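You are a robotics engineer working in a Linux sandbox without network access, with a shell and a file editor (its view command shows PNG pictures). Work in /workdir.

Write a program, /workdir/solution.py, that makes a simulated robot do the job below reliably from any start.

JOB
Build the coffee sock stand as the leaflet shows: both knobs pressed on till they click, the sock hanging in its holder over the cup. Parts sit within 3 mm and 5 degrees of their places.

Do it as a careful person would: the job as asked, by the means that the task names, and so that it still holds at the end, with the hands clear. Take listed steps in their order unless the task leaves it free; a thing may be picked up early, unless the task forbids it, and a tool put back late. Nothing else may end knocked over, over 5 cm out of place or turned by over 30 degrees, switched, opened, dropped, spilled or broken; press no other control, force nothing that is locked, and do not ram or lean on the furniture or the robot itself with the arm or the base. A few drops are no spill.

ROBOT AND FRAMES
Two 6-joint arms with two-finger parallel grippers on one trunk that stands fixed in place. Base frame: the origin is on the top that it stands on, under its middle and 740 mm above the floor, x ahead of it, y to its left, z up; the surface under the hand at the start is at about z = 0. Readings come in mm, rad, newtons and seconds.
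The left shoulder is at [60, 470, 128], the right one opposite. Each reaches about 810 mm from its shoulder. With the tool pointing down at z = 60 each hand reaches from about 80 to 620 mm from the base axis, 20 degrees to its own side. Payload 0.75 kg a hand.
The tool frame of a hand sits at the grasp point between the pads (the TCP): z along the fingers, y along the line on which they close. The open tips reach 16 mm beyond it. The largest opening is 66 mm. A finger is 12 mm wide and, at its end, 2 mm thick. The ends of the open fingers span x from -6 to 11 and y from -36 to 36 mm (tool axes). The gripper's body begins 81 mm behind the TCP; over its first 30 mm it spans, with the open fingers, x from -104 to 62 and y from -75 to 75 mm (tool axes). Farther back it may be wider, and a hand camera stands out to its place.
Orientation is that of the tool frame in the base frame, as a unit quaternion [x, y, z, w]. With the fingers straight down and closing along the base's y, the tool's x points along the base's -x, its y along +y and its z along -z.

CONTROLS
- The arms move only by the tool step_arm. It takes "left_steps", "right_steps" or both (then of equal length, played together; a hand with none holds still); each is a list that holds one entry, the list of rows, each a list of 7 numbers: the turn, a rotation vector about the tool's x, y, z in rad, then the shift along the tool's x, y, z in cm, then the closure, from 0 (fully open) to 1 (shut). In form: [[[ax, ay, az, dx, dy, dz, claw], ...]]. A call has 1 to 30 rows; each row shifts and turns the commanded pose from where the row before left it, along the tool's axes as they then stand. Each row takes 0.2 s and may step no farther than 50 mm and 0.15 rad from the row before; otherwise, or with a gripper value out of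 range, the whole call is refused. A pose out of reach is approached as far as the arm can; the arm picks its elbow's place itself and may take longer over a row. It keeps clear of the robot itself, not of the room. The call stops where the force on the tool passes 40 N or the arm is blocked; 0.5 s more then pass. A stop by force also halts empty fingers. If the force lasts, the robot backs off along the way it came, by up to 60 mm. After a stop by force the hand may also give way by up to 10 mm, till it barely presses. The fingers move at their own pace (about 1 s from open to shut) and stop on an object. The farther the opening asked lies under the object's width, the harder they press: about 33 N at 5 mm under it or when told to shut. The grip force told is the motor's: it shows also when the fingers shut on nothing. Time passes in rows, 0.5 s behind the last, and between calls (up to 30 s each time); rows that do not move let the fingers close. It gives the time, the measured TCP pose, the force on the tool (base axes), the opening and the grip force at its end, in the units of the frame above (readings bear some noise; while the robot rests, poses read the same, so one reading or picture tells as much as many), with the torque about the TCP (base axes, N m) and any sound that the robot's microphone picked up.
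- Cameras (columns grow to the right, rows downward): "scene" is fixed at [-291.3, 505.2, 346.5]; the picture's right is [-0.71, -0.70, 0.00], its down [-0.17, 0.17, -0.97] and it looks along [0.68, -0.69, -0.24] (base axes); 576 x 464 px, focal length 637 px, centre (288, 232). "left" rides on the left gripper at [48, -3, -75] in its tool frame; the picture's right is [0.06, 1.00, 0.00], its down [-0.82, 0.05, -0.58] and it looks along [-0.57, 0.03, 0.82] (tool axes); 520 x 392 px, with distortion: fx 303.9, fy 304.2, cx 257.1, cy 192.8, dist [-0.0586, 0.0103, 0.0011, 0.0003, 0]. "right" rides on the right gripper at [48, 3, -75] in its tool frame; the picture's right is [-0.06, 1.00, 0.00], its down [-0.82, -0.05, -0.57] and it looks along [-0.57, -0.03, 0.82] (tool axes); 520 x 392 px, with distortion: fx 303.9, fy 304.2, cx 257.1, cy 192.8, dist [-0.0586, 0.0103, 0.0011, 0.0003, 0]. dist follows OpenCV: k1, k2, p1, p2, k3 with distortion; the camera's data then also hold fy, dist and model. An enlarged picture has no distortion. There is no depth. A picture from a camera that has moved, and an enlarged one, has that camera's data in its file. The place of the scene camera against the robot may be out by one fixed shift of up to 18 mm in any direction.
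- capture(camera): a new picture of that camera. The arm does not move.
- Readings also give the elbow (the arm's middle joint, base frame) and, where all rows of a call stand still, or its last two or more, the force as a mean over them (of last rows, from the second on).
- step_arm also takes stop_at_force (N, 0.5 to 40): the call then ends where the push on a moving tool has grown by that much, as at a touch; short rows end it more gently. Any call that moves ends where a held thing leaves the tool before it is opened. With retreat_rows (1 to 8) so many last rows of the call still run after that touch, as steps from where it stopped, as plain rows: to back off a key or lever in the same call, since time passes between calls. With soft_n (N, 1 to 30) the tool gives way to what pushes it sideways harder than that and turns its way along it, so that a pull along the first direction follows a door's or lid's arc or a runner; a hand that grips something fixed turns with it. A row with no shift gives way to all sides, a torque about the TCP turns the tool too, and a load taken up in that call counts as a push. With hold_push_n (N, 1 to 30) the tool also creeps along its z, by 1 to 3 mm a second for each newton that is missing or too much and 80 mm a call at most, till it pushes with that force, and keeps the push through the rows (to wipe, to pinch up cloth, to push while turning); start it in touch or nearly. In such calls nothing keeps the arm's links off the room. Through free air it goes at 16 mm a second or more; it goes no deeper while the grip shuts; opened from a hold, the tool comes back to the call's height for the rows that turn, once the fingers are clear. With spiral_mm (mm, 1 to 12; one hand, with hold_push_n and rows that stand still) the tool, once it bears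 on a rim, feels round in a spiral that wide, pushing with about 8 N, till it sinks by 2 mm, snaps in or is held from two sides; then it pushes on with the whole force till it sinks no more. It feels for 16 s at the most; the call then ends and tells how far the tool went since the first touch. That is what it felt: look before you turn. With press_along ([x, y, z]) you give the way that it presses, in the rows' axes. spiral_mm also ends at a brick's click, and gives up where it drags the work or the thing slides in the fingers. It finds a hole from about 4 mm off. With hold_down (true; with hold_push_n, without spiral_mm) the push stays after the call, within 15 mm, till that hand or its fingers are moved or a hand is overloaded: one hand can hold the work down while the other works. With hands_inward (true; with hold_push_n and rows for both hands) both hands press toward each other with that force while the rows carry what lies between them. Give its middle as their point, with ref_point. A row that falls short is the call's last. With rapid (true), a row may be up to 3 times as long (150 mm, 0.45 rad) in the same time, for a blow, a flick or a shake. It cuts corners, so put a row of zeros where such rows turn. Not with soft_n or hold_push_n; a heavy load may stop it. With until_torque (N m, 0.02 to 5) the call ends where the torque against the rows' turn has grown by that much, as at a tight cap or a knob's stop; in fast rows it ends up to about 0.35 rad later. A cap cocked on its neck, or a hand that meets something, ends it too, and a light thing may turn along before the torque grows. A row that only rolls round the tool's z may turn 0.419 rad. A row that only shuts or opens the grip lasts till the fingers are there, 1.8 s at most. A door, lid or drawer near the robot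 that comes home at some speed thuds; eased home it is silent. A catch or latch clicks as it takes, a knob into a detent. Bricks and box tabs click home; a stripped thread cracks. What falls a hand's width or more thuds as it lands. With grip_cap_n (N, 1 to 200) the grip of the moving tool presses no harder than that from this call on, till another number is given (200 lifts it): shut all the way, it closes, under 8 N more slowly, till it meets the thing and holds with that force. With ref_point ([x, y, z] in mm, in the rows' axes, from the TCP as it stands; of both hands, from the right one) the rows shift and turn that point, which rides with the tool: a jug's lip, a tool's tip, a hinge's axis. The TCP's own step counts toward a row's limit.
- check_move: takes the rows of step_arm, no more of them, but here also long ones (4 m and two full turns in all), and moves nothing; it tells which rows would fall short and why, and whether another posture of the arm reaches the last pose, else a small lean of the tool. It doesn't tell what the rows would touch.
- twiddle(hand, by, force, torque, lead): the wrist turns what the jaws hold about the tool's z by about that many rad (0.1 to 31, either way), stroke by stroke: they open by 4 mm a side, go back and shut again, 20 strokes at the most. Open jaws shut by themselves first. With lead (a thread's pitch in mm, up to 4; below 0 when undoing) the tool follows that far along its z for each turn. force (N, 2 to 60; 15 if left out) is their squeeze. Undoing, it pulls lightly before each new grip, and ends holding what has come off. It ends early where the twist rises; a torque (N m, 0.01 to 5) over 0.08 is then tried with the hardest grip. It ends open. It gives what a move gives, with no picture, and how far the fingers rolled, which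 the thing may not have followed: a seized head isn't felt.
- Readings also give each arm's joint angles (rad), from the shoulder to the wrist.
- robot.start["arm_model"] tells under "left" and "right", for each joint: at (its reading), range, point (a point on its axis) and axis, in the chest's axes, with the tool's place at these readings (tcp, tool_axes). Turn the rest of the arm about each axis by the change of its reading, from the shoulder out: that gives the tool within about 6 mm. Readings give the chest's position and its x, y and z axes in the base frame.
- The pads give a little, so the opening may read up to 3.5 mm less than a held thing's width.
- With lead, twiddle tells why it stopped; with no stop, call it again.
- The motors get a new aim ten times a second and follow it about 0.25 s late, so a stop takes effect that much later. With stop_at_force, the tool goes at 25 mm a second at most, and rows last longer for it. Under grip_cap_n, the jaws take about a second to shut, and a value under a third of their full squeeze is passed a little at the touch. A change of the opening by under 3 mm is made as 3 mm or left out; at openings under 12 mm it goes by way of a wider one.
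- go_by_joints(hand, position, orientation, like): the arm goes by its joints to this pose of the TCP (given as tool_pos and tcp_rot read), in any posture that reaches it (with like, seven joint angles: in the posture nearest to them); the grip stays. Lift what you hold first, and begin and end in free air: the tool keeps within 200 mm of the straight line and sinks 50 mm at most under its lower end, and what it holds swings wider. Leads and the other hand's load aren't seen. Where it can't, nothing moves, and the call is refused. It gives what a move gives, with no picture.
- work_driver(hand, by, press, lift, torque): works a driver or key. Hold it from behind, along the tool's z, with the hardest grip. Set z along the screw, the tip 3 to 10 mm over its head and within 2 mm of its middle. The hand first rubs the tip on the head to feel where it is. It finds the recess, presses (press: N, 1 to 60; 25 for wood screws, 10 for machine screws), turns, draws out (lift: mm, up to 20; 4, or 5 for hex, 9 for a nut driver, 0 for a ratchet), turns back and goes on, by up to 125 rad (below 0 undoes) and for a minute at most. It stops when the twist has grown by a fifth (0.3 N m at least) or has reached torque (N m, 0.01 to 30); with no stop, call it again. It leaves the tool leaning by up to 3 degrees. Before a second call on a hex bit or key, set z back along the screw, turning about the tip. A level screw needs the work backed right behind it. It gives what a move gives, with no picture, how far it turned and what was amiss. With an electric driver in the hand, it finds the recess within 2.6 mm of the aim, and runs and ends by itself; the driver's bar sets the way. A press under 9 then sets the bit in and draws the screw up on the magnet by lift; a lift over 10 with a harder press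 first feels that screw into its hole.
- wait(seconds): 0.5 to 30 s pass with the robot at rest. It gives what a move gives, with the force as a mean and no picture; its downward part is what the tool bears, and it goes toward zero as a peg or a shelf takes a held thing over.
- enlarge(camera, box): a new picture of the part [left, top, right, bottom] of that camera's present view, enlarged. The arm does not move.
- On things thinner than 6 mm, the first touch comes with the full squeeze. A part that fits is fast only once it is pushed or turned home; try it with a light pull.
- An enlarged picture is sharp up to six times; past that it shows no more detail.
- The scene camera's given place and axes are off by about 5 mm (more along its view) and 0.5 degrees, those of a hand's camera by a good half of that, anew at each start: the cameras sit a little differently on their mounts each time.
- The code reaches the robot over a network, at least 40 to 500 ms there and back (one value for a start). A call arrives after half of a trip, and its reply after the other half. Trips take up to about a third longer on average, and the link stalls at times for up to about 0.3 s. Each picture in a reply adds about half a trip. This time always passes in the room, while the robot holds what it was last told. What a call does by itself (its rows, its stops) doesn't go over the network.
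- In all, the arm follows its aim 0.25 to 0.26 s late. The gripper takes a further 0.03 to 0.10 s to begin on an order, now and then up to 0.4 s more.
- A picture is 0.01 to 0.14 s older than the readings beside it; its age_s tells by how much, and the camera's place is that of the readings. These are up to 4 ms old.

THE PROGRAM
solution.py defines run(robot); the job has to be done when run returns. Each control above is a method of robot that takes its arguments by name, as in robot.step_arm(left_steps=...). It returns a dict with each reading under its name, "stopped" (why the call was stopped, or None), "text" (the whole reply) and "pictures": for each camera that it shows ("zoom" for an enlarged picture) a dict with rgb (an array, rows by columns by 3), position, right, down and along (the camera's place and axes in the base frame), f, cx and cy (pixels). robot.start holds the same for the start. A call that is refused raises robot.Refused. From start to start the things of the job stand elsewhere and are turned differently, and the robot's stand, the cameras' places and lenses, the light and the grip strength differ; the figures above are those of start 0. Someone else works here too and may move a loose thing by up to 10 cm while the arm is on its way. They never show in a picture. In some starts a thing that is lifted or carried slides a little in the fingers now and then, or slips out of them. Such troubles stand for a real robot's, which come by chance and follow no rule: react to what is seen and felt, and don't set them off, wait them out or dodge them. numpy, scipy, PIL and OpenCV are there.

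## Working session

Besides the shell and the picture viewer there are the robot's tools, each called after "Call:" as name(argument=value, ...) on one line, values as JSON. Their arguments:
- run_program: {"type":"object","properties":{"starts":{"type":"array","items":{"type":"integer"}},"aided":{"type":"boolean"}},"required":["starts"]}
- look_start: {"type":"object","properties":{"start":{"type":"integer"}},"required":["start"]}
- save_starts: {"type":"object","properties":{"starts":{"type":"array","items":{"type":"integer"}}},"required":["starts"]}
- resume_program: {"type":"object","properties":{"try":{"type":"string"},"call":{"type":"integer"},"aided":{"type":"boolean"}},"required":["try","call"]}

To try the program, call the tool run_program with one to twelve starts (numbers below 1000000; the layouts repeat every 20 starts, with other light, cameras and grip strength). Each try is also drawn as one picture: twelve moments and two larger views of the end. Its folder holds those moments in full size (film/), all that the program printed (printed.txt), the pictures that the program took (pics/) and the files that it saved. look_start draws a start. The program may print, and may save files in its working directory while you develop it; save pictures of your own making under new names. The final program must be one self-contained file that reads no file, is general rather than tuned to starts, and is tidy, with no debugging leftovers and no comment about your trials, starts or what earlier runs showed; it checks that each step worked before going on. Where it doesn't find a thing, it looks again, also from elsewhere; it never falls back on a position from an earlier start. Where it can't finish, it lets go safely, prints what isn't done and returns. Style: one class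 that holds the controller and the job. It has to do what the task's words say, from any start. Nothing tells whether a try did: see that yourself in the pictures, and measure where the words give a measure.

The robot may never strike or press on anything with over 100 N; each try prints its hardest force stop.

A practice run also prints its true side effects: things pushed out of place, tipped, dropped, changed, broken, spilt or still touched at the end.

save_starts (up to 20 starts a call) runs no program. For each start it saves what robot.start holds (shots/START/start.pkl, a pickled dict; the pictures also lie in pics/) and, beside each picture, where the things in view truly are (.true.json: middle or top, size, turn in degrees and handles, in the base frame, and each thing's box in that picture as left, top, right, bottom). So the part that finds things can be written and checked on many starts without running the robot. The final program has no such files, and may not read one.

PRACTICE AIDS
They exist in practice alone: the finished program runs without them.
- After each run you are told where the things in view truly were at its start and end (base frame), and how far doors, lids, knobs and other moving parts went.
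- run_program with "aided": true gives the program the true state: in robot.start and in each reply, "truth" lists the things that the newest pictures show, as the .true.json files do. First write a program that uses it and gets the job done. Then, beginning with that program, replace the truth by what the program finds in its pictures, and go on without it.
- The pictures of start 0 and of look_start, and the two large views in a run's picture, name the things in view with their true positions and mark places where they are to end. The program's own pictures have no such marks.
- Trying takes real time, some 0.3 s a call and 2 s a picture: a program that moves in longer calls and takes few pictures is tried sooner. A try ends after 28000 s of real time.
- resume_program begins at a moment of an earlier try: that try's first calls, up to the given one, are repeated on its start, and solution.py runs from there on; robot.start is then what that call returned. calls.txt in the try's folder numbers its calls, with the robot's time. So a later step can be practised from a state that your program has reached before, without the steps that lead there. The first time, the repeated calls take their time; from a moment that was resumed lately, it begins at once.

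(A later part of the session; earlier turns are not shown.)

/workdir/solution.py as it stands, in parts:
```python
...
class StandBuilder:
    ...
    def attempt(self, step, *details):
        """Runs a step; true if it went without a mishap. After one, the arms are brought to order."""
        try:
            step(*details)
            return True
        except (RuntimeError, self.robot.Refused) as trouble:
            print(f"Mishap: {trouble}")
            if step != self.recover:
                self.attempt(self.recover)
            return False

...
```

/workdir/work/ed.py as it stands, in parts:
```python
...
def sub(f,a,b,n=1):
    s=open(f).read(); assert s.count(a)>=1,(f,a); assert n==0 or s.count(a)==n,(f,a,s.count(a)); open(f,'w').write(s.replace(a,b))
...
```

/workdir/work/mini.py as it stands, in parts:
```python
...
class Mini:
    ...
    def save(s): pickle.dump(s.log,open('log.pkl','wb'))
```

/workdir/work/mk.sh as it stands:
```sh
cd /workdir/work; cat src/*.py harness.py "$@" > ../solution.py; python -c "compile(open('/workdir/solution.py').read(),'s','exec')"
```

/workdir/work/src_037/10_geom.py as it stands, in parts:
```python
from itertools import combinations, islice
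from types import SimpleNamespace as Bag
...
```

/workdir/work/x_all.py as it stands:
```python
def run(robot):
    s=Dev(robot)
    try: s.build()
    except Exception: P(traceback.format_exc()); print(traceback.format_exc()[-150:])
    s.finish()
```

View /workdir/work/g.png

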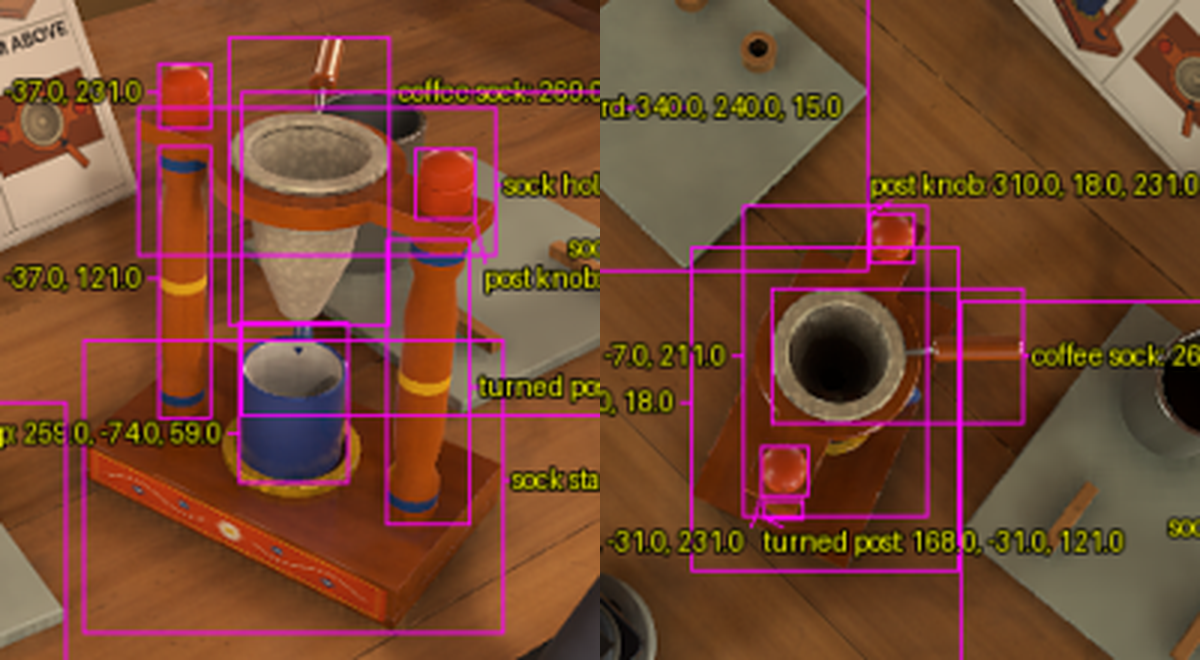

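```bash
cd /workdir/work; ls ../runs/037_start163 | grep "base" | tr '\n' ' '; python - <<'E'
from PIL import Image
import glob
fs=sorted(glob.glob('../runs/037_start163/m*_r_base.jpg'))[-6:-3]+sorted(glob.glob('../runs/037_start163/m*_l_base.jpg'))[-3:]
print(fs)
g=Image.new('RGB',(1560,784))
for i,f in enumerate(fs): g.paste(Image.open(f).resize((520,392)),(520*(i%3),392*(i//3)))
g.save('g.png'); print(Image.open('/workdir/runs/016_start12/leaf.png').size)
E
```

```text
m010_l_base.jpg m015_r_base.jpg m020_l_base.jpg m075_r_base.jpg m078_r_base.jpg m083_l_base.jpg m086_l_base.jpg m091_r_base.jpg m095_r_base.jpg m097_r_base.jpg m104_r_base.jpg m106_r_base.jpg m108_r_base.jpg m110_r_base.jpg m125_r_base.jpg m152_r_base.jpg m155_r_base.jpg m158_r_base.jpg m176_r_base.jpg m179_r_base.jpg m182_r_base.jpg m207_r_base.jpg m237_r_base.jpg m240_r_base.jpg m243_r_base.jpg m282_r_base.jpg m311_r_base.jpg m312_l_base.jpg m314_l_base.jpg m315_r_base.jpg m318_r_base.jpg m338_r_base.jpg m349_r_base.jpg m355_l_base.jpg m653_r_base.jpg m656_r_base.jpg m661_l_base.jpg ['../runs/037_start163/m315_r_base.jpg', '../runs/037_start163/m318_r_base.jpg', '../runs/037_start163/m338_r_base.jpg', '../runs/037_start163/m314_l_base.jpg', '../runs/037_start163/m355_l_base.jpg', '../runs/037_start163/m661_l_base.jpg']
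(576, 464)
```

View /workdir/work/g.png

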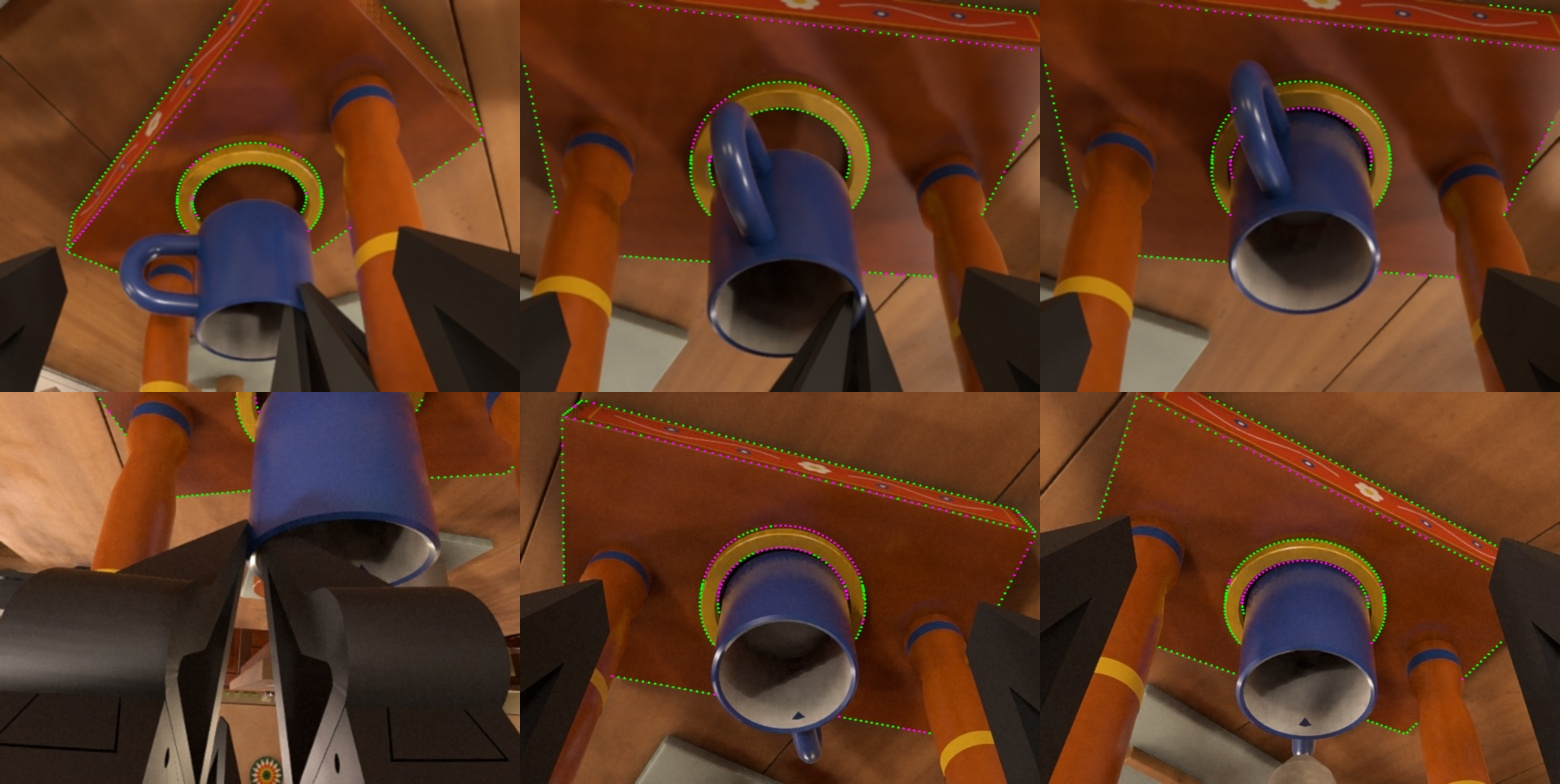

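View /workdir/runs/016_start12/leaf.png

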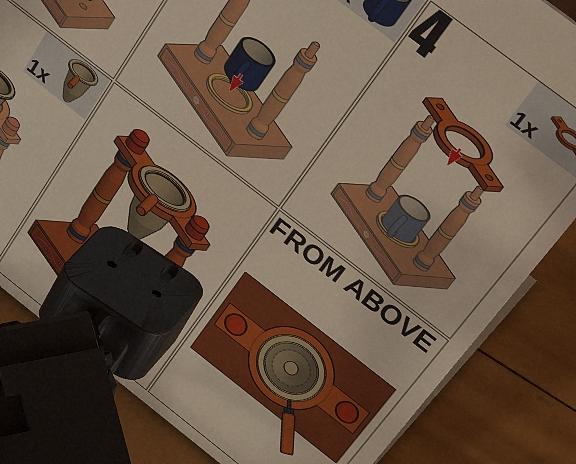

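```bash
cd /workdir/work; python - <<'E'
from ed import *
G='src/10_geom.py'
sub(G,'from itertools import','''"""Builds the coffee sock stand in the leaflet's order: base, posts, cup, holder, knobs, sock.

Parts are found and measured by fitting their shapes to the edges in the hand cameras' pictures.
While one hand sets a part in, the other looks on. Each step is checked by sight, and each knob
by its click; what has not worked is tried again from wherever the part then is.
"""

from itertools import''')
sub(J,'except (RuntimeError, self.robot.Refused) as trouble:','except (RuntimeError, ValueError, self.robot.Refused) as trouble:')
E
sh mk.sh x_all.py; (OMP_NUM_THREADS=1 timeout 550 python fake.py 3 drop:knob:25:1 > f1.txt 2>&1 &) ; OMP_NUM_THREADS=1 timeout 500 python fake.py 6 2>&1 | tail -5; sleep 30; echo; tail -5 f1.txt; cat src/*.py > ../solution.py; cd ..; python -c "import solution; print(solution.run)"; wc -l solution.py; grep -n "truth\|open(\|pickle\|imwrite\|print(" solution.py; cat runs/037_start149/printed.txt
```

```text
The stand is built.
calls 527 time 472 base [236. -57.   0.] 19
  post [-76.    0.   31.1] -150 0.0;  post [75.1 -0.1 31. ] -165 0.0;  knob [-76.2  -1.5 217. ] -67 0.0;  knob [ 75.3  -1.6 217. ] 149 0.0;  cup [ 0.   1.  30.2] -65 0.0;  holder [ -0.4   0.1 207. ] 0 0.0;  sock [ -0.    0.6 218.7] -64 0.0;
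Mishap: the left arm was stopped: the held thing left the tool
Mishap: the knob is no longer where it was
The stand is built.
calls 577 time 525 base [236. -56.   0.] -161
  post [75.  -0.1 31. ] 10 0.0;  post [-75.   -0.1  31. ] 10 0.0;  knob [ 75.2   1.5 217. ] -110 0.0;  knob [-75.    1.5 217. ] 104 0.0;  cup [-0.  -1.  30.3] 115 0.0;  holder [ -0.   -0.1 206.9] -180 0.0;  sock [ -0.2  -0.7 218.6] 116 0.0;<function run at 0x7f71c7915300>
1939 solution.py
1897:            print(f"Mishap: {trouble}")
1933:        print("Not done: " + ", ".join(undone) + " not in place." if undone else "The stand is built.")
Mishap: the base is no longer where it was
Mishap: the right arm was stopped: stopped in row 29 (right hand): the held thing left the tool; the commanded pose is now the measured one
The stand is built.
```

Call:
run_program(starts=[2005,2026,2047,2068,2089,2112,2133,2156,2177,2199,2210,2234])

```text
start 2005: the program ran to its end; ended at 894 s after 631 calls; force stops 0; side effects: none; picture: runs/038_start2005/film.png
truly, at the start (base frame, mm): sock stand base middle [339.0, -23.0, 18.0], turned -171.0 degrees; turned post middle [400.0, 245.0, 121.0], turned -90.0 degrees; turned post middle [400.0, 170.0, 121.0], turned -90.0 degrees; sock holder middle [297.0, -302.0, 26.0], turned -89.0 degrees; coffee sock middle [412.0, -289.0, 71.0], turned -89.0 degrees; little enamel cup middle [295.0, 146.0, 39.0], turned -90.0 degrees; post knob middle [275.0, 255.0, 24.0], turned -90.0 degrees; post knob middle [328.0, 241.0, 24.0], turned 39.0 degrees; post board middle [340.0, 190.0, 15.0], turned -90.0 degrees; sock board middle [352.0, -301.0, 55.0], turned -89.0 degrees; sock stand leaflet middle [636.0, -96.0, 133.0], turned -95.0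 degrees
truly, at the end (base frame, mm): sock stand base middle [238.0, -55.0, 18.0], turned -153.0 degrees; turned post middle [171.0, -89.0, 121.0], turned -139.0 degrees; turned post middle [304.0, -21.0, 121.0], turned -154.0 degrees; sock holder middle [237.0, -55.0, 211.0], turned 27.0 degrees; coffee sock middle [264.0, -75.0, 178.0], turned -35.0 degrees; little enamel cup middle [254.0, -67.0, 59.0], turned -37.0 degrees; post knob middle [304.0, -21.0, 231.0], turned 168.0 degrees; post knob middle [171.0, -89.0, 231.0], turned -124.0 degrees; sock board middle [352.0, -301.0, 55.0], turned -89.0 degrees; post board middle [340.0, 190.0, 15.0], turned -90.0 degrees
truly, parts that move: brown mailer left inner wall turns from 90 (shut) to 0 (open) degrees: 0 at the start, 0 to 0 on the way, 0 at the end
Mishap: the base is no longer where it was
The stand is built.

start 2026: the program ran to its end; ended at 1015 s after 680 calls; force stops 0; side effects: none; picture: runs/038_start2026/film.png
truly, at the start (base frame, mm): sock stand base middle [277.0, -52.0, 18.0], turned -38.0 degrees; turned post middle [358.0, 238.0, 121.0], turned -90.0 degrees; turned post middle [358.0, 163.0, 121.0], turned -90.0 degrees; sock holder middle [255.0, -304.0, 26.0], turned -87.0 degrees; coffee sock middle [370.0, -286.0, 71.0], turned -87.0 degrees; little enamel cup middle [253.0, 139.0, 39.0], turned -90.0 degrees; post knob middle [232.0, 230.0, 24.0], turned 113.0 degrees; post knob middle [313.0, 189.0, 24.0], turned -106.0 degrees; post board middle [298.0, 183.0, 15.0], turned -90.0 degrees; sock board middle [310.0, -301.0, 55.0], turned -87.0 degrees; sock stand leaflet middle [630.0, -16.0, 133.0], turned -78.0 degrees
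truly, at the end (base frame, mm): sock stand base middle [235.0, -56.0, 18.0], turned 18.0 degrees; turned post middle [164.0, -80.0, 121.0], turned -133.0 degrees; turned post middle [306.0, -32.0, 121.0], turned -159.0 degrees; sock holder middle [235.0, -56.0, 211.0], turned 19.0 degrees; coffee sock middle [258.0, -81.0, 178.0], turned -45.0 degrees; little enamel cup middle [250.0, -69.0, 59.0], turned -46.0 degrees; post knob middle [164.0, -80.0, 231.0], turned -48.0 degrees; post knob middle [306.0, -32.0, 231.0], turned 15.0 degrees; sock board middle [310.0, -301.0, 55.0], turned -87.0 degrees; post board middle [298.0, 183.0, 15.0], turned -90.0 degrees
Mishap: the knob is no longer where it was
The stand is built.

start 2047: the program ran to its end; ended at 1256 s after 791 calls; force stops 0; side effects: none; picture: runs/038_start2047/film.png
truly, at the start (base frame, mm): sock stand base middle [351.0, -73.0, 18.0], turned 21.0 degrees; turned post middle [400.0, 245.0, 121.0], turned -90.0 degrees; turned post middle [400.0, 170.0, 121.0], turned -90.0 degrees; sock holder middle [295.0, -300.0, 26.0], turned -90.0 degrees; coffee sock middle [410.0, -289.0, 71.0], turned -90.0 degrees; little enamel cup middle [272.0, 138.0, 39.0], turned -108.0 degrees; post knob middle [275.0, 255.0, 24.0], turned -90.0 degrees; post knob middle [357.0, 203.0, 24.0], turned -75.0 degrees; post board middle [340.0, 190.0, 15.0], turned -90.0 degrees; sock board middle [350.0, -300.0, 55.0], turned -90.0 degrees; sock stand leaflet middle [648.0, -99.0, 133.0], turned -74.0 degrees
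truly, at the end (base frame, mm): sock stand base middle [236.0, -56.0, 18.0], turned 16.0 degrees; turned post middle [163.0, -77.0, 121.0], turned -136.0 degrees; turned post middle [307.0, -35.0, 121.0], turned -148.0 degrees; sock holder middle [235.0, -56.0, 211.0], turned 16.0 degrees; coffee sock middle [257.0, -83.0, 178.0], turned -48.0 degrees; little enamel cup middle [247.0, -70.0, 59.0], turned -48.0 degrees; post knob middle [163.0, -77.0, 231.0], turned 103.0 degrees; post knob middle [307.0, -35.0, 231.0], turned -148.0 degrees; sock board middle [350.0, -300.0, 55.0], turned -90.0 degrees; post board middle [340.0, 190.0, 15.0], turned -90.0 degrees
truly, parts that move: brown mailer left outer wall turns from 90 (shut) to 0 (open) degrees: 0 at the start, 0 to 0 on the way, 0 at the end; brown mailer left inner wall turns from 90 (shut) to 0 (open) degrees: 0 at the start, 0 to 0 on the way, 0 at the end
The stand is built.

start 2068: the program ran to its end; ended at 2013 s after 1415 calls; force stops 0; side effects: none; picture: runs/038_start2068/film.png
truly, at the start (base frame, mm): sock stand base middle [278.0, -46.0, 18.0], turned 58.0 degrees; turned post middle [350.0, 245.0, 121.0], turned -90.0 degrees; turned post middle [350.0, 170.0, 121.0], turned -90.0 degrees; sock holder middle [244.0, -289.0, 26.0], turned -90.0 degrees; coffee sock middle [359.0, -278.0, 71.0], turned -90.0 degrees; little enamel cup middle [262.0, 168.0, 39.0], turned 105.0 degrees; post knob middle [225.0, 255.0, 24.0], turned -90.0 degrees; post knob middle [283.0, 255.0, 24.0], turned -90.0 degrees; post board middle [290.0, 190.0, 15.0], turned -90.0 degrees; sock board middle [299.0, -289.0, 55.0], turned -90.0 degrees; sock stand leaflet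 middle [630.0, -11.0, 133.0], turned -91.0 degrees
truly, at the end (base frame, mm): sock stand base middle [245.0, -48.0, 18.0], turned 18.0 degrees; turned post middle [174.0, -72.0, 121.0], turned -132.0 degrees; turned post middle [316.0, -24.0, 121.0], turned -161.0 degrees; sock holder middle [244.0, -289.0, 26.0], turned -90.0 degrees; coffee sock middle [359.0, -278.0, 71.0], turned -90.0 degrees; little enamel cup middle [148.0, 212.0, 22.0], turned 97.0 degrees; post knob middle [249.0, 280.0, 24.0], turned -82.0 degrees; post knob middle [283.0, 255.0, 24.0], turned -90.0 degrees; sock board middle [299.0, -289.0, 55.0], turned -90.0 degrees; post board middle [290.0, 190.0, 15.0], turned -90.0 degrees
Mishap: the left arm was stopped: stopped in row 7 (left hand): the held thing left the tool; the commanded pose is now the measured one
Mishap: the left arm was stopped: stopped in row 6 (left hand): the held thing left the tool; the commanded pose is now the measured one
Mishap: the cup is not found
Mishap: the cup is not found
Mishap: the cup is not found
Mishap: the cup is not found
Mishap: the cup is not found
Mishap: the cup is not found
Mishap: the cup is not found
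Mishap: the cup is not found
Mishap: the cup is not found
Mishap: the cup is not found
Mishap: the cup is not found
Mishap: the cup is not found
Mishap: the cup is not found
Not done: cup, holder, sock, knob, knob not in place.

start 2089: the program ran to its end; ended at 1079 s after 740 calls; force stops 0; side effects: none; picture: runs/038_start2089/film.png
truly, at the start (base frame, mm): sock stand base middle [315.0, -45.0, 18.0], turned 137.0 degrees; turned post middle [400.0, 245.0, 121.0], turned -90.0 degrees; turned post middle [400.0, 170.0, 121.0], turned -90.0 degrees; sock holder middle [306.0, -313.0, 26.0], turned -80.0 degrees; coffee sock middle [417.0, -281.0, 71.0], turned -80.0 degrees; little enamel cup middle [295.0, 146.0, 39.0], turned -90.0 degrees; post knob middle [354.0, 144.0, 24.0], turned -4.0 degrees; post knob middle [305.0, 250.0, 24.0], turned 105.0 degrees; post board middle [340.0, 190.0, 15.0], turned -90.0 degrees; sock board middle [360.0, -303.0, 55.0], turned -80.0 degrees; sock stand leaflet middle [645.0, -43.0, 133.0], turned -81.0 degrees
truly, at the end (base frame, mm): sock stand base middle [236.0, -67.0, 18.0], turned -163.0 degrees; turned post middle [164.0, -89.0, 121.0], turned -133.0 degrees; turned post middle [308.0, -46.0, 121.0], turned -151.0 degrees; sock holder middle [236.0, -67.0, 211.0], turned 17.0 degrees; coffee sock middle [258.0, -92.0, 178.0], turned -48.0 degrees; little enamel cup middle [248.0, -80.0, 59.0], turned -46.0 degrees; post knob middle [164.0, -89.0, 231.0], turned -147.0 degrees; post knob middle [308.0, -46.0, 231.0], turned -55.0 degrees; sock board middle [360.0, -303.0, 55.0], turned -80.0 degrees; post board middle [340.0, 190.0, 15.0], turned -90.0 degrees
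Mishap: the right arm was stopped: stopped in row 26 (right hand): the held thing left the tool; the commanded pose is now the measured one
Mishap: the right arm was stopped: stopped in row 6 (right hand): the held thing left the tool; the commanded pose is now the measured one
The stand is built.

start 2112: the program ran to its end; ended at 1126 s after 659 calls; force stops 0; side effects: none; picture: runs/038_start2112/film.png
truly, at the start (base frame, mm): sock stand base middle [310.0, -87.0, 18.0], turned -180.0 degrees; turned post middle [400.0, 245.0, 121.0], turned -90.0 degrees; turned post middle [400.0, 170.0, 121.0], turned -90.0 degrees; sock holder middle [314.0, -322.0, 26.0], turned -77.0 degrees; coffee sock middle [423.0, -285.0, 71.0], turned -77.0 degrees; little enamel cup middle [295.0, 146.0, 39.0], turned -90.0 degrees; post knob middle [284.0, 231.0, 24.0], turned 83.0 degrees; post knob middle [373.0, 121.0, 24.0], turned -58.0 degrees; post board middle [340.0, 190.0, 15.0], turned -90.0 degrees; sock board middle [367.0, -310.0, 55.0], turned -77.0 degrees; sock stand leaflet middle [647.0, -89.0, 133.0], turned -96.0 degrees
truly, at the end (base frame, mm): sock stand base middle [250.0, -77.0, 18.0], turned -162.0 degrees; turned post middle [179.0, -100.0, 121.0], turned -135.0 degrees; turned post middle [322.0, -54.0, 121.0], turned -150.0 degrees; sock holder middle [250.0, -77.0, 211.0], turned 18.0 degrees; coffee sock middle [274.0, -103.0, 178.0], turned -47.0 degrees; little enamel cup middle [264.0, -90.0, 59.0], turned -47.0 degrees; post knob middle [179.0, -100.0, 231.0], turned -44.0 degrees; post knob middle [322.0, -54.0, 231.0], turned -169.0 degrees; sock board middle [367.0, -310.0, 55.0], turned -77.0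 degrees; post board middle [340.0, 190.0, 15.0], turned -90.0 degrees
truly, parts that move: brown mailer right outer wall turns from 90 (shut) to 0 (open) degrees: 0 at the start, 0 to 0 on the way, 0 at the end
Mishap: the knob is no longer where it was
The stand is built.

start 2133: the program ran to its end; ended at 370 s after 253 calls; force stops 0; side effects: none; picture: runs/038_start2133/film.png
truly, at the start (base frame, mm): sock stand base middle [290.0, 69.0, 18.0], turned 162.0 degrees; turned post middle [292.0, 332.0, 121.0], turned -91.0 degrees; turned post middle [291.0, 257.0, 121.0], turned -91.0 degrees; sock holder middle [184.0, -218.0, 26.0], turned -80.0 degrees; coffee sock middle [295.0, -186.0, 71.0], turned -80.0 degrees; little enamel cup middle [186.0, 235.0, 39.0], turned -91.0 degrees; post knob middle [217.0, 312.0, 24.0], turned 74.0 degrees; post knob middle [246.0, 264.0, 24.0], turned -16.0 degrees; post board middle [232.0, 278.0, 15.0], turned -91.0 degrees; sock stand leaflet middle [554.0, 174.0, 133.0], turned -94.0 degrees; sock board middle [238.0, -209.0, 55.0], turned -80.0 degrees
truly, at the end (base frame, mm): sock stand base middle [290.0, 69.0, 18.0], turned 162.0 degrees; turned post middle [292.0, 332.0, 121.0], turned -91.0 degrees; turned post middle [291.0, 257.0, 121.0], turned -91.0 degrees; sock holder middle [184.0, -218.0, 26.0], turned -80.0 degrees; coffee sock middle [295.0, -186.0, 71.0], turned -80.0 degrees; little enamel cup middle [186.0, 235.0, 39.0], turned -91.0 degrees; post knob middle [217.0, 312.0, 24.0], turned 74.0 degrees; post knob middle [246.0, 264.0, 24.0], turned -16.0 degrees; post board middle [232.0, 278.0, 15.0], turned -91.0 degrees; sock board middle [238.0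, -209.0, 55.0], turned -80.0 degrees; sock stand leaflet middle [554.0, 174.0, 133.0], turned -94.0 degrees
Mishap: not found: post, post board
Mishap: not found: post, post board
Mishap: not found: post, post board
Not done: base, cup, holder, sock, post, post, knob, knob not in place.

start 2156: the program ran to its end; ended at 1191 s after 837 calls; force stops 0; side effects: none; picture: runs/038_start2156/film.png
truly, at the start (base frame, mm): sock stand base middle [290.0, -53.0, 18.0], turned 51.0 degrees; turned post middle [400.0, 245.0, 121.0], turned -90.0 degrees; turned post middle [400.0, 170.0, 121.0], turned -90.0 degrees; sock holder middle [295.0, -300.0, 26.0], turned -90.0 degrees; coffee sock middle [410.0, -289.0, 71.0], turned -90.0 degrees; little enamel cup middle [295.0, 146.0, 39.0], turned -90.0 degrees; post knob middle [275.0, 255.0, 24.0], turned -90.0 degrees; post knob middle [355.0, 177.0, 24.0], turned 121.0 degrees; post board middle [340.0, 190.0, 15.0], turned -90.0 degrees; sock board middle [350.0, -300.0, 55.0], turned -90.0 degrees; sock stand leaflet middle [630.0, 12.0, 133.0], turned -90.0 degrees
truly, at the end (base frame, mm): sock stand base middle [238.0, -57.0, 18.0], turned 19.0 degrees; turned post middle [168.0, -82.0, 121.0], turned -147.0 degrees; turned post middle [310.0, -33.0, 121.0], turned -157.0 degrees; sock holder middle [238.0, -57.0, 211.0], turned 19.0 degrees; coffee sock middle [261.0, -82.0, 178.0], turned -45.0 degrees; little enamel cup middle [251.0, -70.0, 59.0], turned -46.0 degrees; post knob middle [167.0, -82.0, 231.0], turned 10.0 degrees; post knob middle [310.0, -33.0, 231.0], turned -169.0 degrees; sock board middle [350.0, -300.0, 55.0], turned -90.0 degrees; post board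 middle [340.0, 190.0, 15.0], turned -90.0 degrees
truly, parts that move: brown mailer right outer wall turns from 90 (shut) to 0 (open) degrees: 0 at the start, 0 to 0 on the way, 0 at the end
Mishap: the knob is no longer where it was
The stand is built.

start 2177: the program ran to its end; ended at 955 s after 682 calls; force stops 0; side effects: none; picture: runs/038_start2177/film.png
truly, at the start (base frame, mm): sock stand base middle [355.0, -28.0, 18.0], turned -167.0 degrees; turned post middle [408.0, 230.0, 121.0], turned -98.0 degrees; turned post middle [398.0, 156.0, 121.0], turned -98.0 degrees; sock holder middle [286.0, -290.0, 26.0], turned -95.0 degrees; coffee sock middle [402.0, -289.0, 71.0], turned -95.0 degrees; little enamel cup middle [300.0, 143.0, 39.0], turned 76.0 degrees; post knob middle [286.0, 257.0, 24.0], turned -98.0 degrees; post knob middle [343.0, 249.0, 24.0], turned -98.0 degrees; post board middle [342.0, 184.0, 15.0], turned -98.0 degrees; sock board middle [341.0, -295.0, 55.0], turned -95.0 degrees; sock stand leaflet middle [674.0, -76.0, 133.0], turned -99.0 degrees
truly, at the end (base frame, mm): sock stand base middle [229.0, -52.0, 18.0], turned -160.0 degrees; turned post middle [158.0, -78.0, 121.0], turned -145.0 degrees; turned post middle [299.0, -26.0, 121.0], turned -151.0 degrees; sock holder middle [228.0, -52.0, 211.0], turned 20.0 degrees; coffee sock middle [252.0, -76.0, 178.0], turned -44.0 degrees; little enamel cup middle [241.0, -64.0, 59.0], turned -44.0 degrees; post knob middle [158.0, -78.0, 231.0], turned 94.0 degrees; post knob middle [299.0, -26.0, 231.0], turned 2.0 degrees; sock board middle [341.0, -295.0, 55.0], turned -95.0 degrees; post board middle [342.0, 184.0, 15.0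], turned -98.0 degrees
Mishap: the cup is no longer where it was
The stand is built.

start 2199: the program ran to its end; ended at 979 s after 608 calls; force stops 0; side effects: none; picture: runs/038_start2199/film.png
truly, at the start (base frame, mm): sock stand base middle [308.0, -14.0, 18.0], turned 4.0 degrees; turned post middle [357.0, 284.0, 121.0], turned -90.0 degrees; turned post middle [357.0, 209.0, 121.0], turned -90.0 degrees; sock holder middle [246.0, -282.0, 26.0], turned -69.0 degrees; coffee sock middle [349.0, -230.0, 71.0], turned -69.0 degrees; little enamel cup middle [287.0, 182.0, 39.0], turned -109.0 degrees; post knob middle [233.0, 295.0, 24.0], turned -90.0 degrees; post knob middle [291.0, 294.0, 24.0], turned -90.0 degrees; post board middle [297.0, 229.0, 15.0], turned -90.0 degrees; sock board middle [297.0, -262.0, 55.0], turned -69.0 degrees; sock stand leaflet middle [584.0, 51.0, 133.0], turned -85.0 degrees
truly, at the end (base frame, mm): sock stand base middle [246.0, -31.0, 18.0], turned 14.0 degrees; turned post middle [174.0, -49.0, 121.0], turned -140.0 degrees; turned post middle [319.0, -12.0, 121.0], turned -155.0 degrees; sock holder middle [246.0, -31.0, 211.0], turned 14.0 degrees; coffee sock middle [268.0, -57.0, 178.0], turned -49.0 degrees; little enamel cup middle [259.0, -44.0, 59.0], turned -51.0 degrees; post knob middle [173.0, -49.0, 231.0], turned 6.0 degrees; post knob middle [319.0, -12.0, 231.0], turned 9.0 degrees; sock board middle [296.0, -263.0, 55.0], turned -69.0 degrees; post board middle [297.0, 229.0, 15.0], turned -90.0 degrees
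The stand is built.

start 2210: the program ran to its end; ended at 1013 s after 661 calls; force stops 0; side effects: none; picture: runs/038_start2210/film.png
truly, at the start (base frame, mm): sock stand base middle [273.0, -11.0, 18.0], turned -29.0 degrees; turned post middle [350.0, 295.0, 121.0], turned -90.0 degrees; turned post middle [350.0, 220.0, 121.0], turned -90.0 degrees; sock holder middle [221.0, -289.0, 26.0], turned -87.0 degrees; coffee sock middle [351.0, -297.0, 68.0], turned 78.0 degrees; little enamel cup middle [245.0, 196.0, 39.0], turned -90.0 degrees; post knob middle [235.0, 277.0, 24.0], turned -77.0 degrees; post knob middle [283.0, 305.0, 24.0], turned -90.0 degrees; post board middle [290.0, 240.0, 15.0], turned -90.0 degrees; sock board middle [276.0, -286.0, 55.0], turned -87.0 degrees; sock stand leaflet middle [607.0, 101.0, 133.0], turned -91.0 degrees
truly, at the end (base frame, mm): sock stand base middle [244.0, -21.0, 18.0], turned 17.0 degrees; turned post middle [172.0, -43.0, 121.0], turned -136.0 degrees; turned post middle [316.0, 0.0, 121.0], turned -145.0 degrees; sock holder middle [244.0, -21.0, 211.0], turned 17.0 degrees; coffee sock middle [267.0, -46.0, 178.0], turned -48.0 degrees; little enamel cup middle [256.0, -35.0, 59.0], turned -47.0 degrees; post knob middle [172.0, -43.0, 231.0], turned 133.0 degrees; post knob middle [316.0, 0.0, 231.0], turned 23.0 degrees; sock board middle [275.0, -286.0, 55.0], turned -87.0 degrees; post board middle [290.0, 240.0, 15.0], turned -90.0 degrees
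truly, parts that move: brown mailer right outer wall turns from 90 (shut) to 0 (open) degrees: 0 at the start, 0 to 0 on the way, 0 at the end
The stand is built.

start 2234: the program ran to its end; ended at 2231 s after 1315 calls; force stops 0; side effects: none; picture: runs/038_start2234/film.png
truly, at the start (base frame, mm): sock stand base middle [337.0, -99.0, 18.0], turned 142.0 degrees; turned post middle [354.0, 182.0, 121.0], turned -94.0 degrees; turned post middle [350.0, 107.0, 121.0], turned -94.0 degrees; sock holder middle [252.0, -343.0, 26.0], turned -91.0 degrees; coffee sock middle [368.0, -334.0, 71.0], turned -92.0 degrees; little enamel cup middle [274.0, 113.0, 39.0], turned -125.0 degrees; post knob middle [230.0, 200.0, 24.0], turned -94.0 degrees; post knob middle [288.0, 196.0, 24.0], turned -94.0 degrees; post board middle [291.0, 131.0, 15.0], turned -94.0 degrees; sock board middle [307.0, -344.0, 55.0], turned -91.0 degrees; sock stand leaflet middle [635.0, 0.0, 133.0], turned -79.0 degrees
truly, at the end (base frame, mm): sock stand base middle [233.0, -107.0, 18.0], turned -161.0 degrees; turned post middle [163.0, -131.0, 121.0], turned -134.0 degrees; turned post middle [304.0, -82.0, 121.0], turned -161.0 degrees; sock holder middle [252.0, -343.0, 26.0], turned -91.0 degrees; coffee sock middle [368.0, -334.0, 71.0], turned -92.0 degrees; little enamel cup middle [250.0, -119.0, 59.0], turned -43.0 degrees; post knob middle [230.0, 200.0, 24.0], turned -94.0 degrees; post knob middle [288.0, 196.0, 24.0], turned -94.0 degrees; sock board middle [307.0, -344.0, 55.0], turned -91.0 degrees; post board middle [291.0, 131.0, 15.0], turned -94.0 degrees
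truly, parts that move: brown mailer left outer wall turns from 90 (shut) to 0 (open) degrees: 0 at the start, 0 to 0 on the way, 0 at the end
Mishap: the right arm was stopped: stopped in row 24 (right hand): the held thing left the tool; the commanded pose is now the measured one
Mishap: the base is no longer where it was
Not done: cup, holder, sock, knob, knob not in place.
```

View /workdir/runs/038_start2068/film.png

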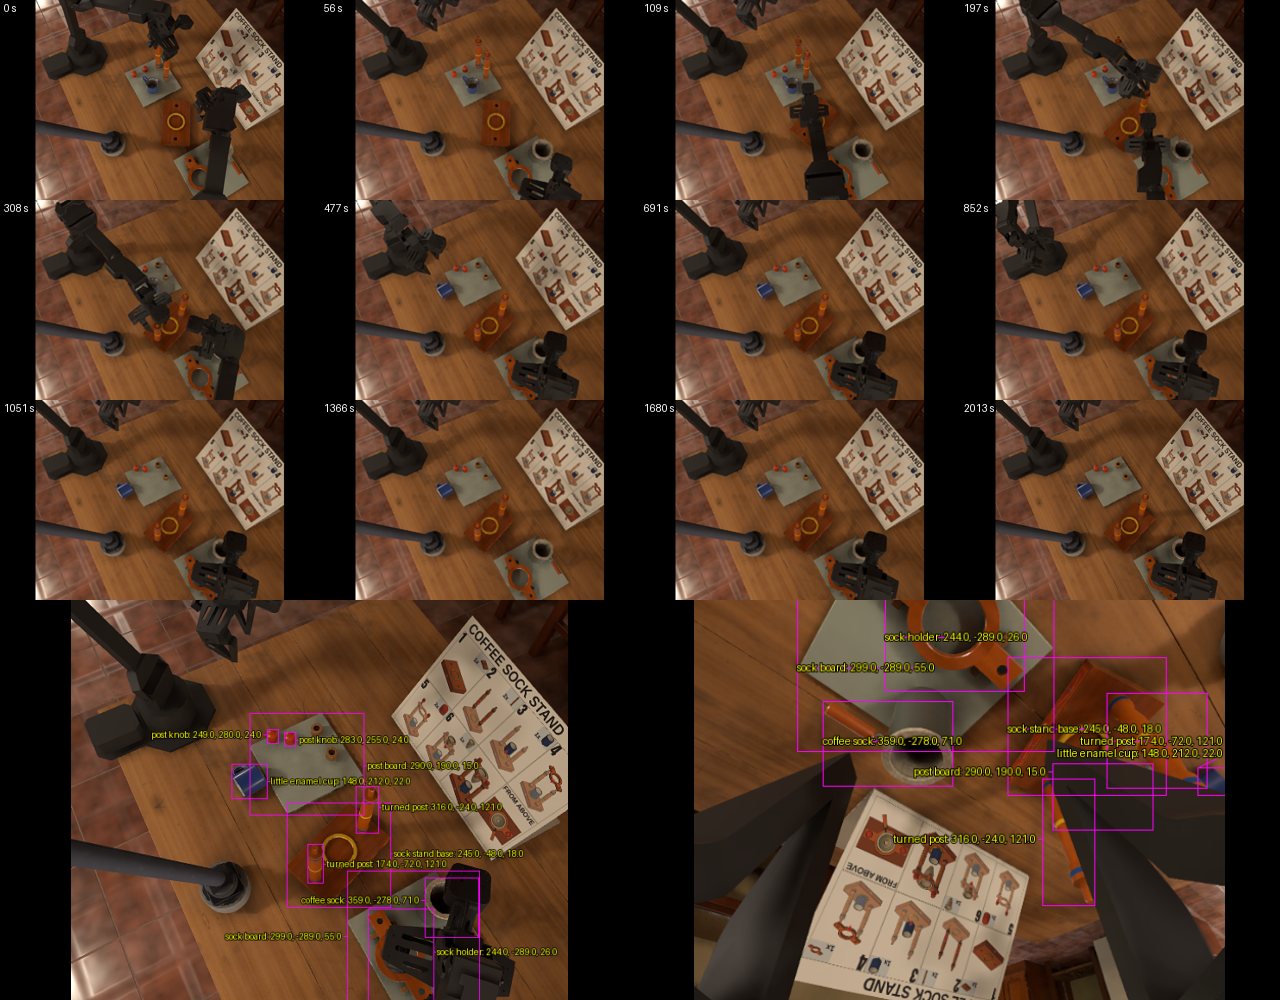

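```bash
cd /workdir/runs; ls 038_start2068 038_start2133; ls 038_start2068/pics | wc -l; ls 038_start2068/pics | head -8; head -5 038_start2068/calls.txt | cut -c1-200; grep -n "left the tool" 038_start2068/calls.txt | cut -c1-250; ls 038_start2133/pics | tr '\n' ' ' | cut -c1-900
```

```text
038_start2068:
calls.txt
film
film.png
pics
printed.txt
solution.py

038_start2133:
calls.txt
film
film.png
pics
printed.txt
solution.py
738
000_left.json
000_left.png
000_right.json
000_right.png
000_scene.json
000_scene.png
011_left.json
011_left.png
1 1.8 s step_arm
2 1.9 s check_move
3 4.8 s step_arm
4 6.7 s step_arm
5 6.7 s check_move
000_left.json 000_left.png 000_right.json 000_right.png 000_scene.json 000_scene.png 011_left.json 011_left.png 012_zoom.json 012_zoom.png 018_right.json 018_right.png 024_left.json 024_left.png 027_left.json 027_left.png 028_zoom.json 028_zoom.png 030_zoom.json 030_zoom.png 031_zoom.json 031_zoom.png 035_left.json 035_left.png 036_zoom.json 036_zoom.png 037_zoom.json 037_zoom.png 038_zoom.json 038_zoom.png 044_right.json 044_right.png 047_right.json 047_right.png 053_left.json 053_left.png 057_left.json 057_left.png 058_zoom.json 058_zoom.png 064_right.json 064_right.png 068_right.json 068_right.png 074_left.json 074_left.png 078_left.json 078_left.png 084_right.json 084_right.png 090_right.json 090_right.png 096_left.json 096_left.png 100_left.json 100_left.png 106_right.json 106_right.png 110_right.json 110_right.png 118_left.json 118_left.png 124_right.json 124_right.png 130_left.jso
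```

```bash
cd /workdir/work; cat > pg.py <<'E'
"""python pg.py RUN FROM TO [COLS] [SCALE]: montage of the program's own pictures"""
import sys,glob
from PIL import Image,ImageDraw
run=glob.glob('/workdir/runs/%s*'%sys.argv[1])[0]; a,b=map(int,sys.argv[2:4]); c=int(sys.argv[4]) if len(sys.argv)>4 else 4; s=float(sys.argv[5]) if len(sys.argv)>5 else .65
fs=sorted((int(f.split('/')[-1].split('_')[0]),f) for f in glob.glob(run+'/pics/*.png')); fs=[f for n,f in fs if a<=n<=b]
w,h=int(520*s),int(392*s); g=Image.new('RGB',(w*c,h*((len(fs)+c-1)//c)))
for i,f in enumerate(fs):
    im=Image.open(f).convert('RGB').resize((w,h),Image.LANCZOS); ImageDraw.Draw(im).text((3,3),f.split('/')[-1][:-4],fill=(255,255,0)); g.paste(im,(w*(i%c),h*(i//c)))
g.save('g.png'); print(len(fs))
E
awk '$2>325 && $2<440 {printf "%s:%.0f:%s ", $1,$2,substr($4,1,2)}' ../runs/038_start2068/calls.txt; echo; ls ../runs/038_start2068/pics/*.png | xargs -n1 basename | awk -F_ '$1>235 && $1<340' | tr '\n' ' '
```

```text
246:326:st 247:326:en 248:330:st 249:330:ch 250:337:st 251:338:st 252:338:en 253:340:st 254:340:en 255:341:st 256:343:st 257:344:st 258:345:st 259:347:st 260:348:st 261:350:st 262:351:st 263:351:en 264:352:ch 265:354:st 266:355:st 267:356:st 268:359:st 269:360:st 270:361:st 271:363:st 272:364:st 273:364:ch 274:371:st 275:372:st 276:375:st 277:375:ch 278:377:st 279:377:en 280:379:ch 281:382:st 282:382:en 283:385:ch 284:388:st 285:389:ca 286:390:ch 287:393:st 288:393:ca 289:394:ch 290:397:st 291:397:ca 292:397:ch 293:398:st 294:400:ch 295:402:st 296:402:ca 297:404:ch 298:406:st 299:406:ca 300:406:ch 301:409:st 302:409:ch 303:412:st 304:412:ca 305:414:ch 306:416:st 307:416:ca 308:418:ch 309:420:st 310:420:ca 311:420:ch 312:422:st 313:425:ch 314:427:st 315:427:ca 316:429:ch 317:432:st 318:432:ca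 319:432:en 320:434:ch 321:438:st 322:438:ch 
236_zoom.png 245_zoom.png 259_zoom.png 264_zoom.png 272_zoom.png 273_zoom.png 282_zoom.png 287_zoom.png 289_zoom.png 299_zoom.png 316_zoom.png 319_zoom.png 323_left.png 326_left.png 329_left.png 334_right.png 338_right.png 
```

```bash
cd /workdir/work; python pg.py 038_start2068 264 326 3 0.8
```

```text
11
```

View /workdir/work/g.png

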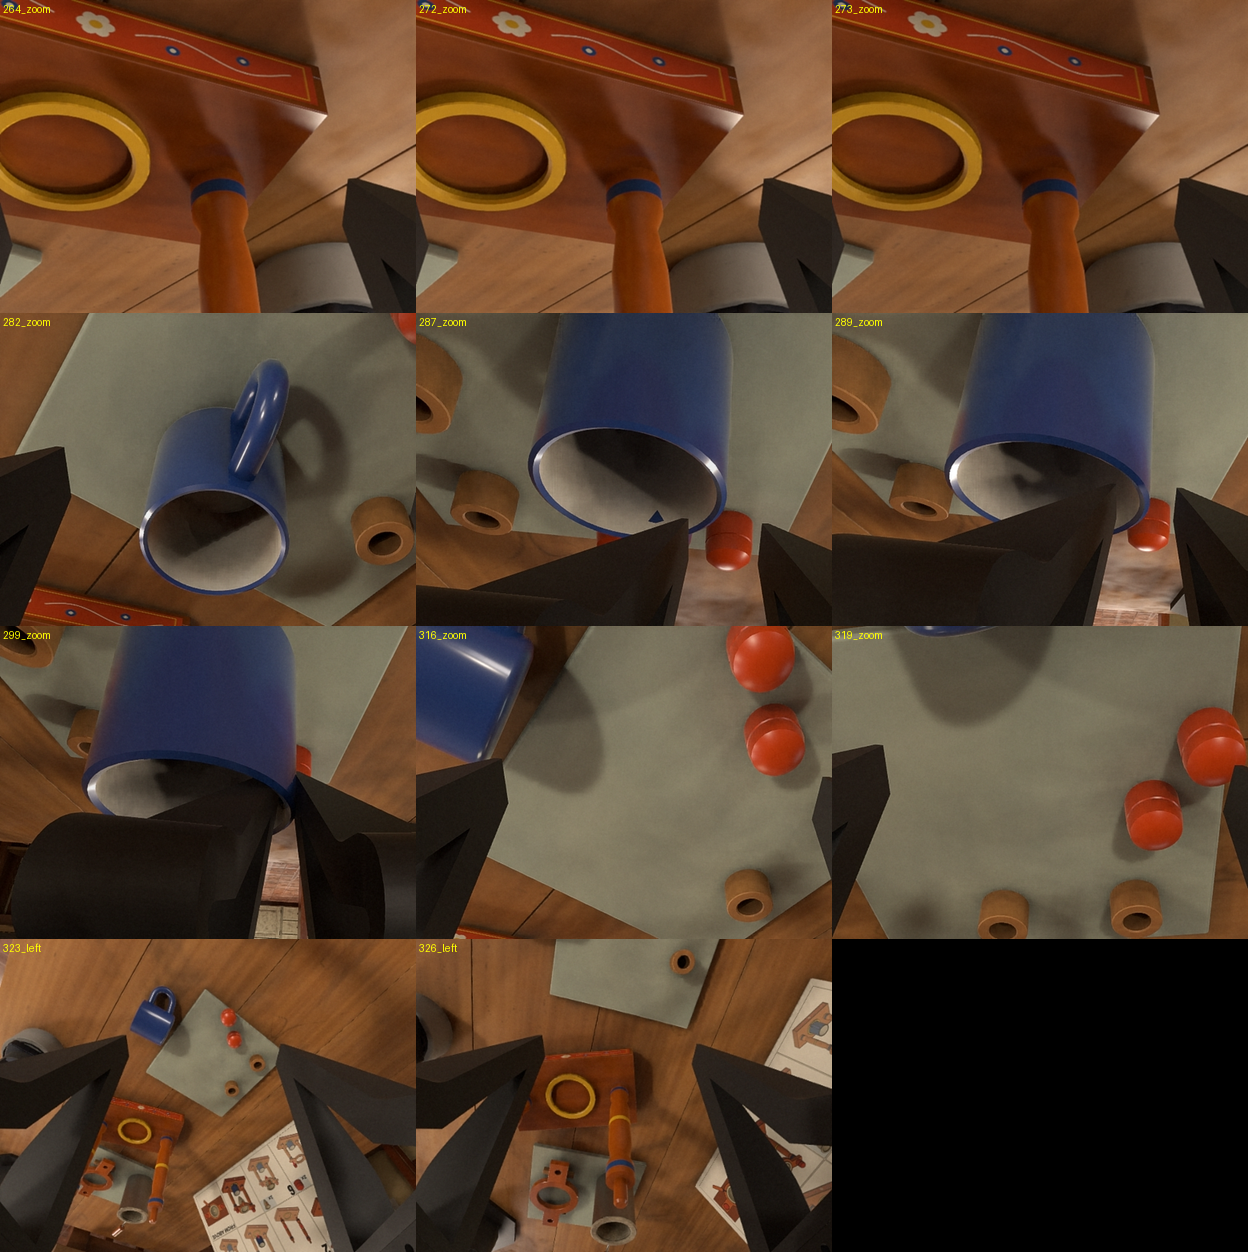

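```bash
cd /workdir/work; python - <<'E'
from PIL import Image,ImageDraw
run='/workdir/runs/038_start2133/pics/'
fs=['024_left','027_left','028_zoom','035_left','053_left','057_left','074_left','078_left','100_left']
w,h=416,314; g=Image.new('RGB',(w*3,h*3))
for i,f in enumerate(fs):
    im=Image.open(run+f+'.png').convert('RGB').resize((w,h),Image.LANCZOS); ImageDraw.Draw(im).text((3,3),f,fill=(255,255,0)); g.paste(im,(w*(i%3),h*(i//3)))
g.save('g.png')
E
```

```text
(no output)
```

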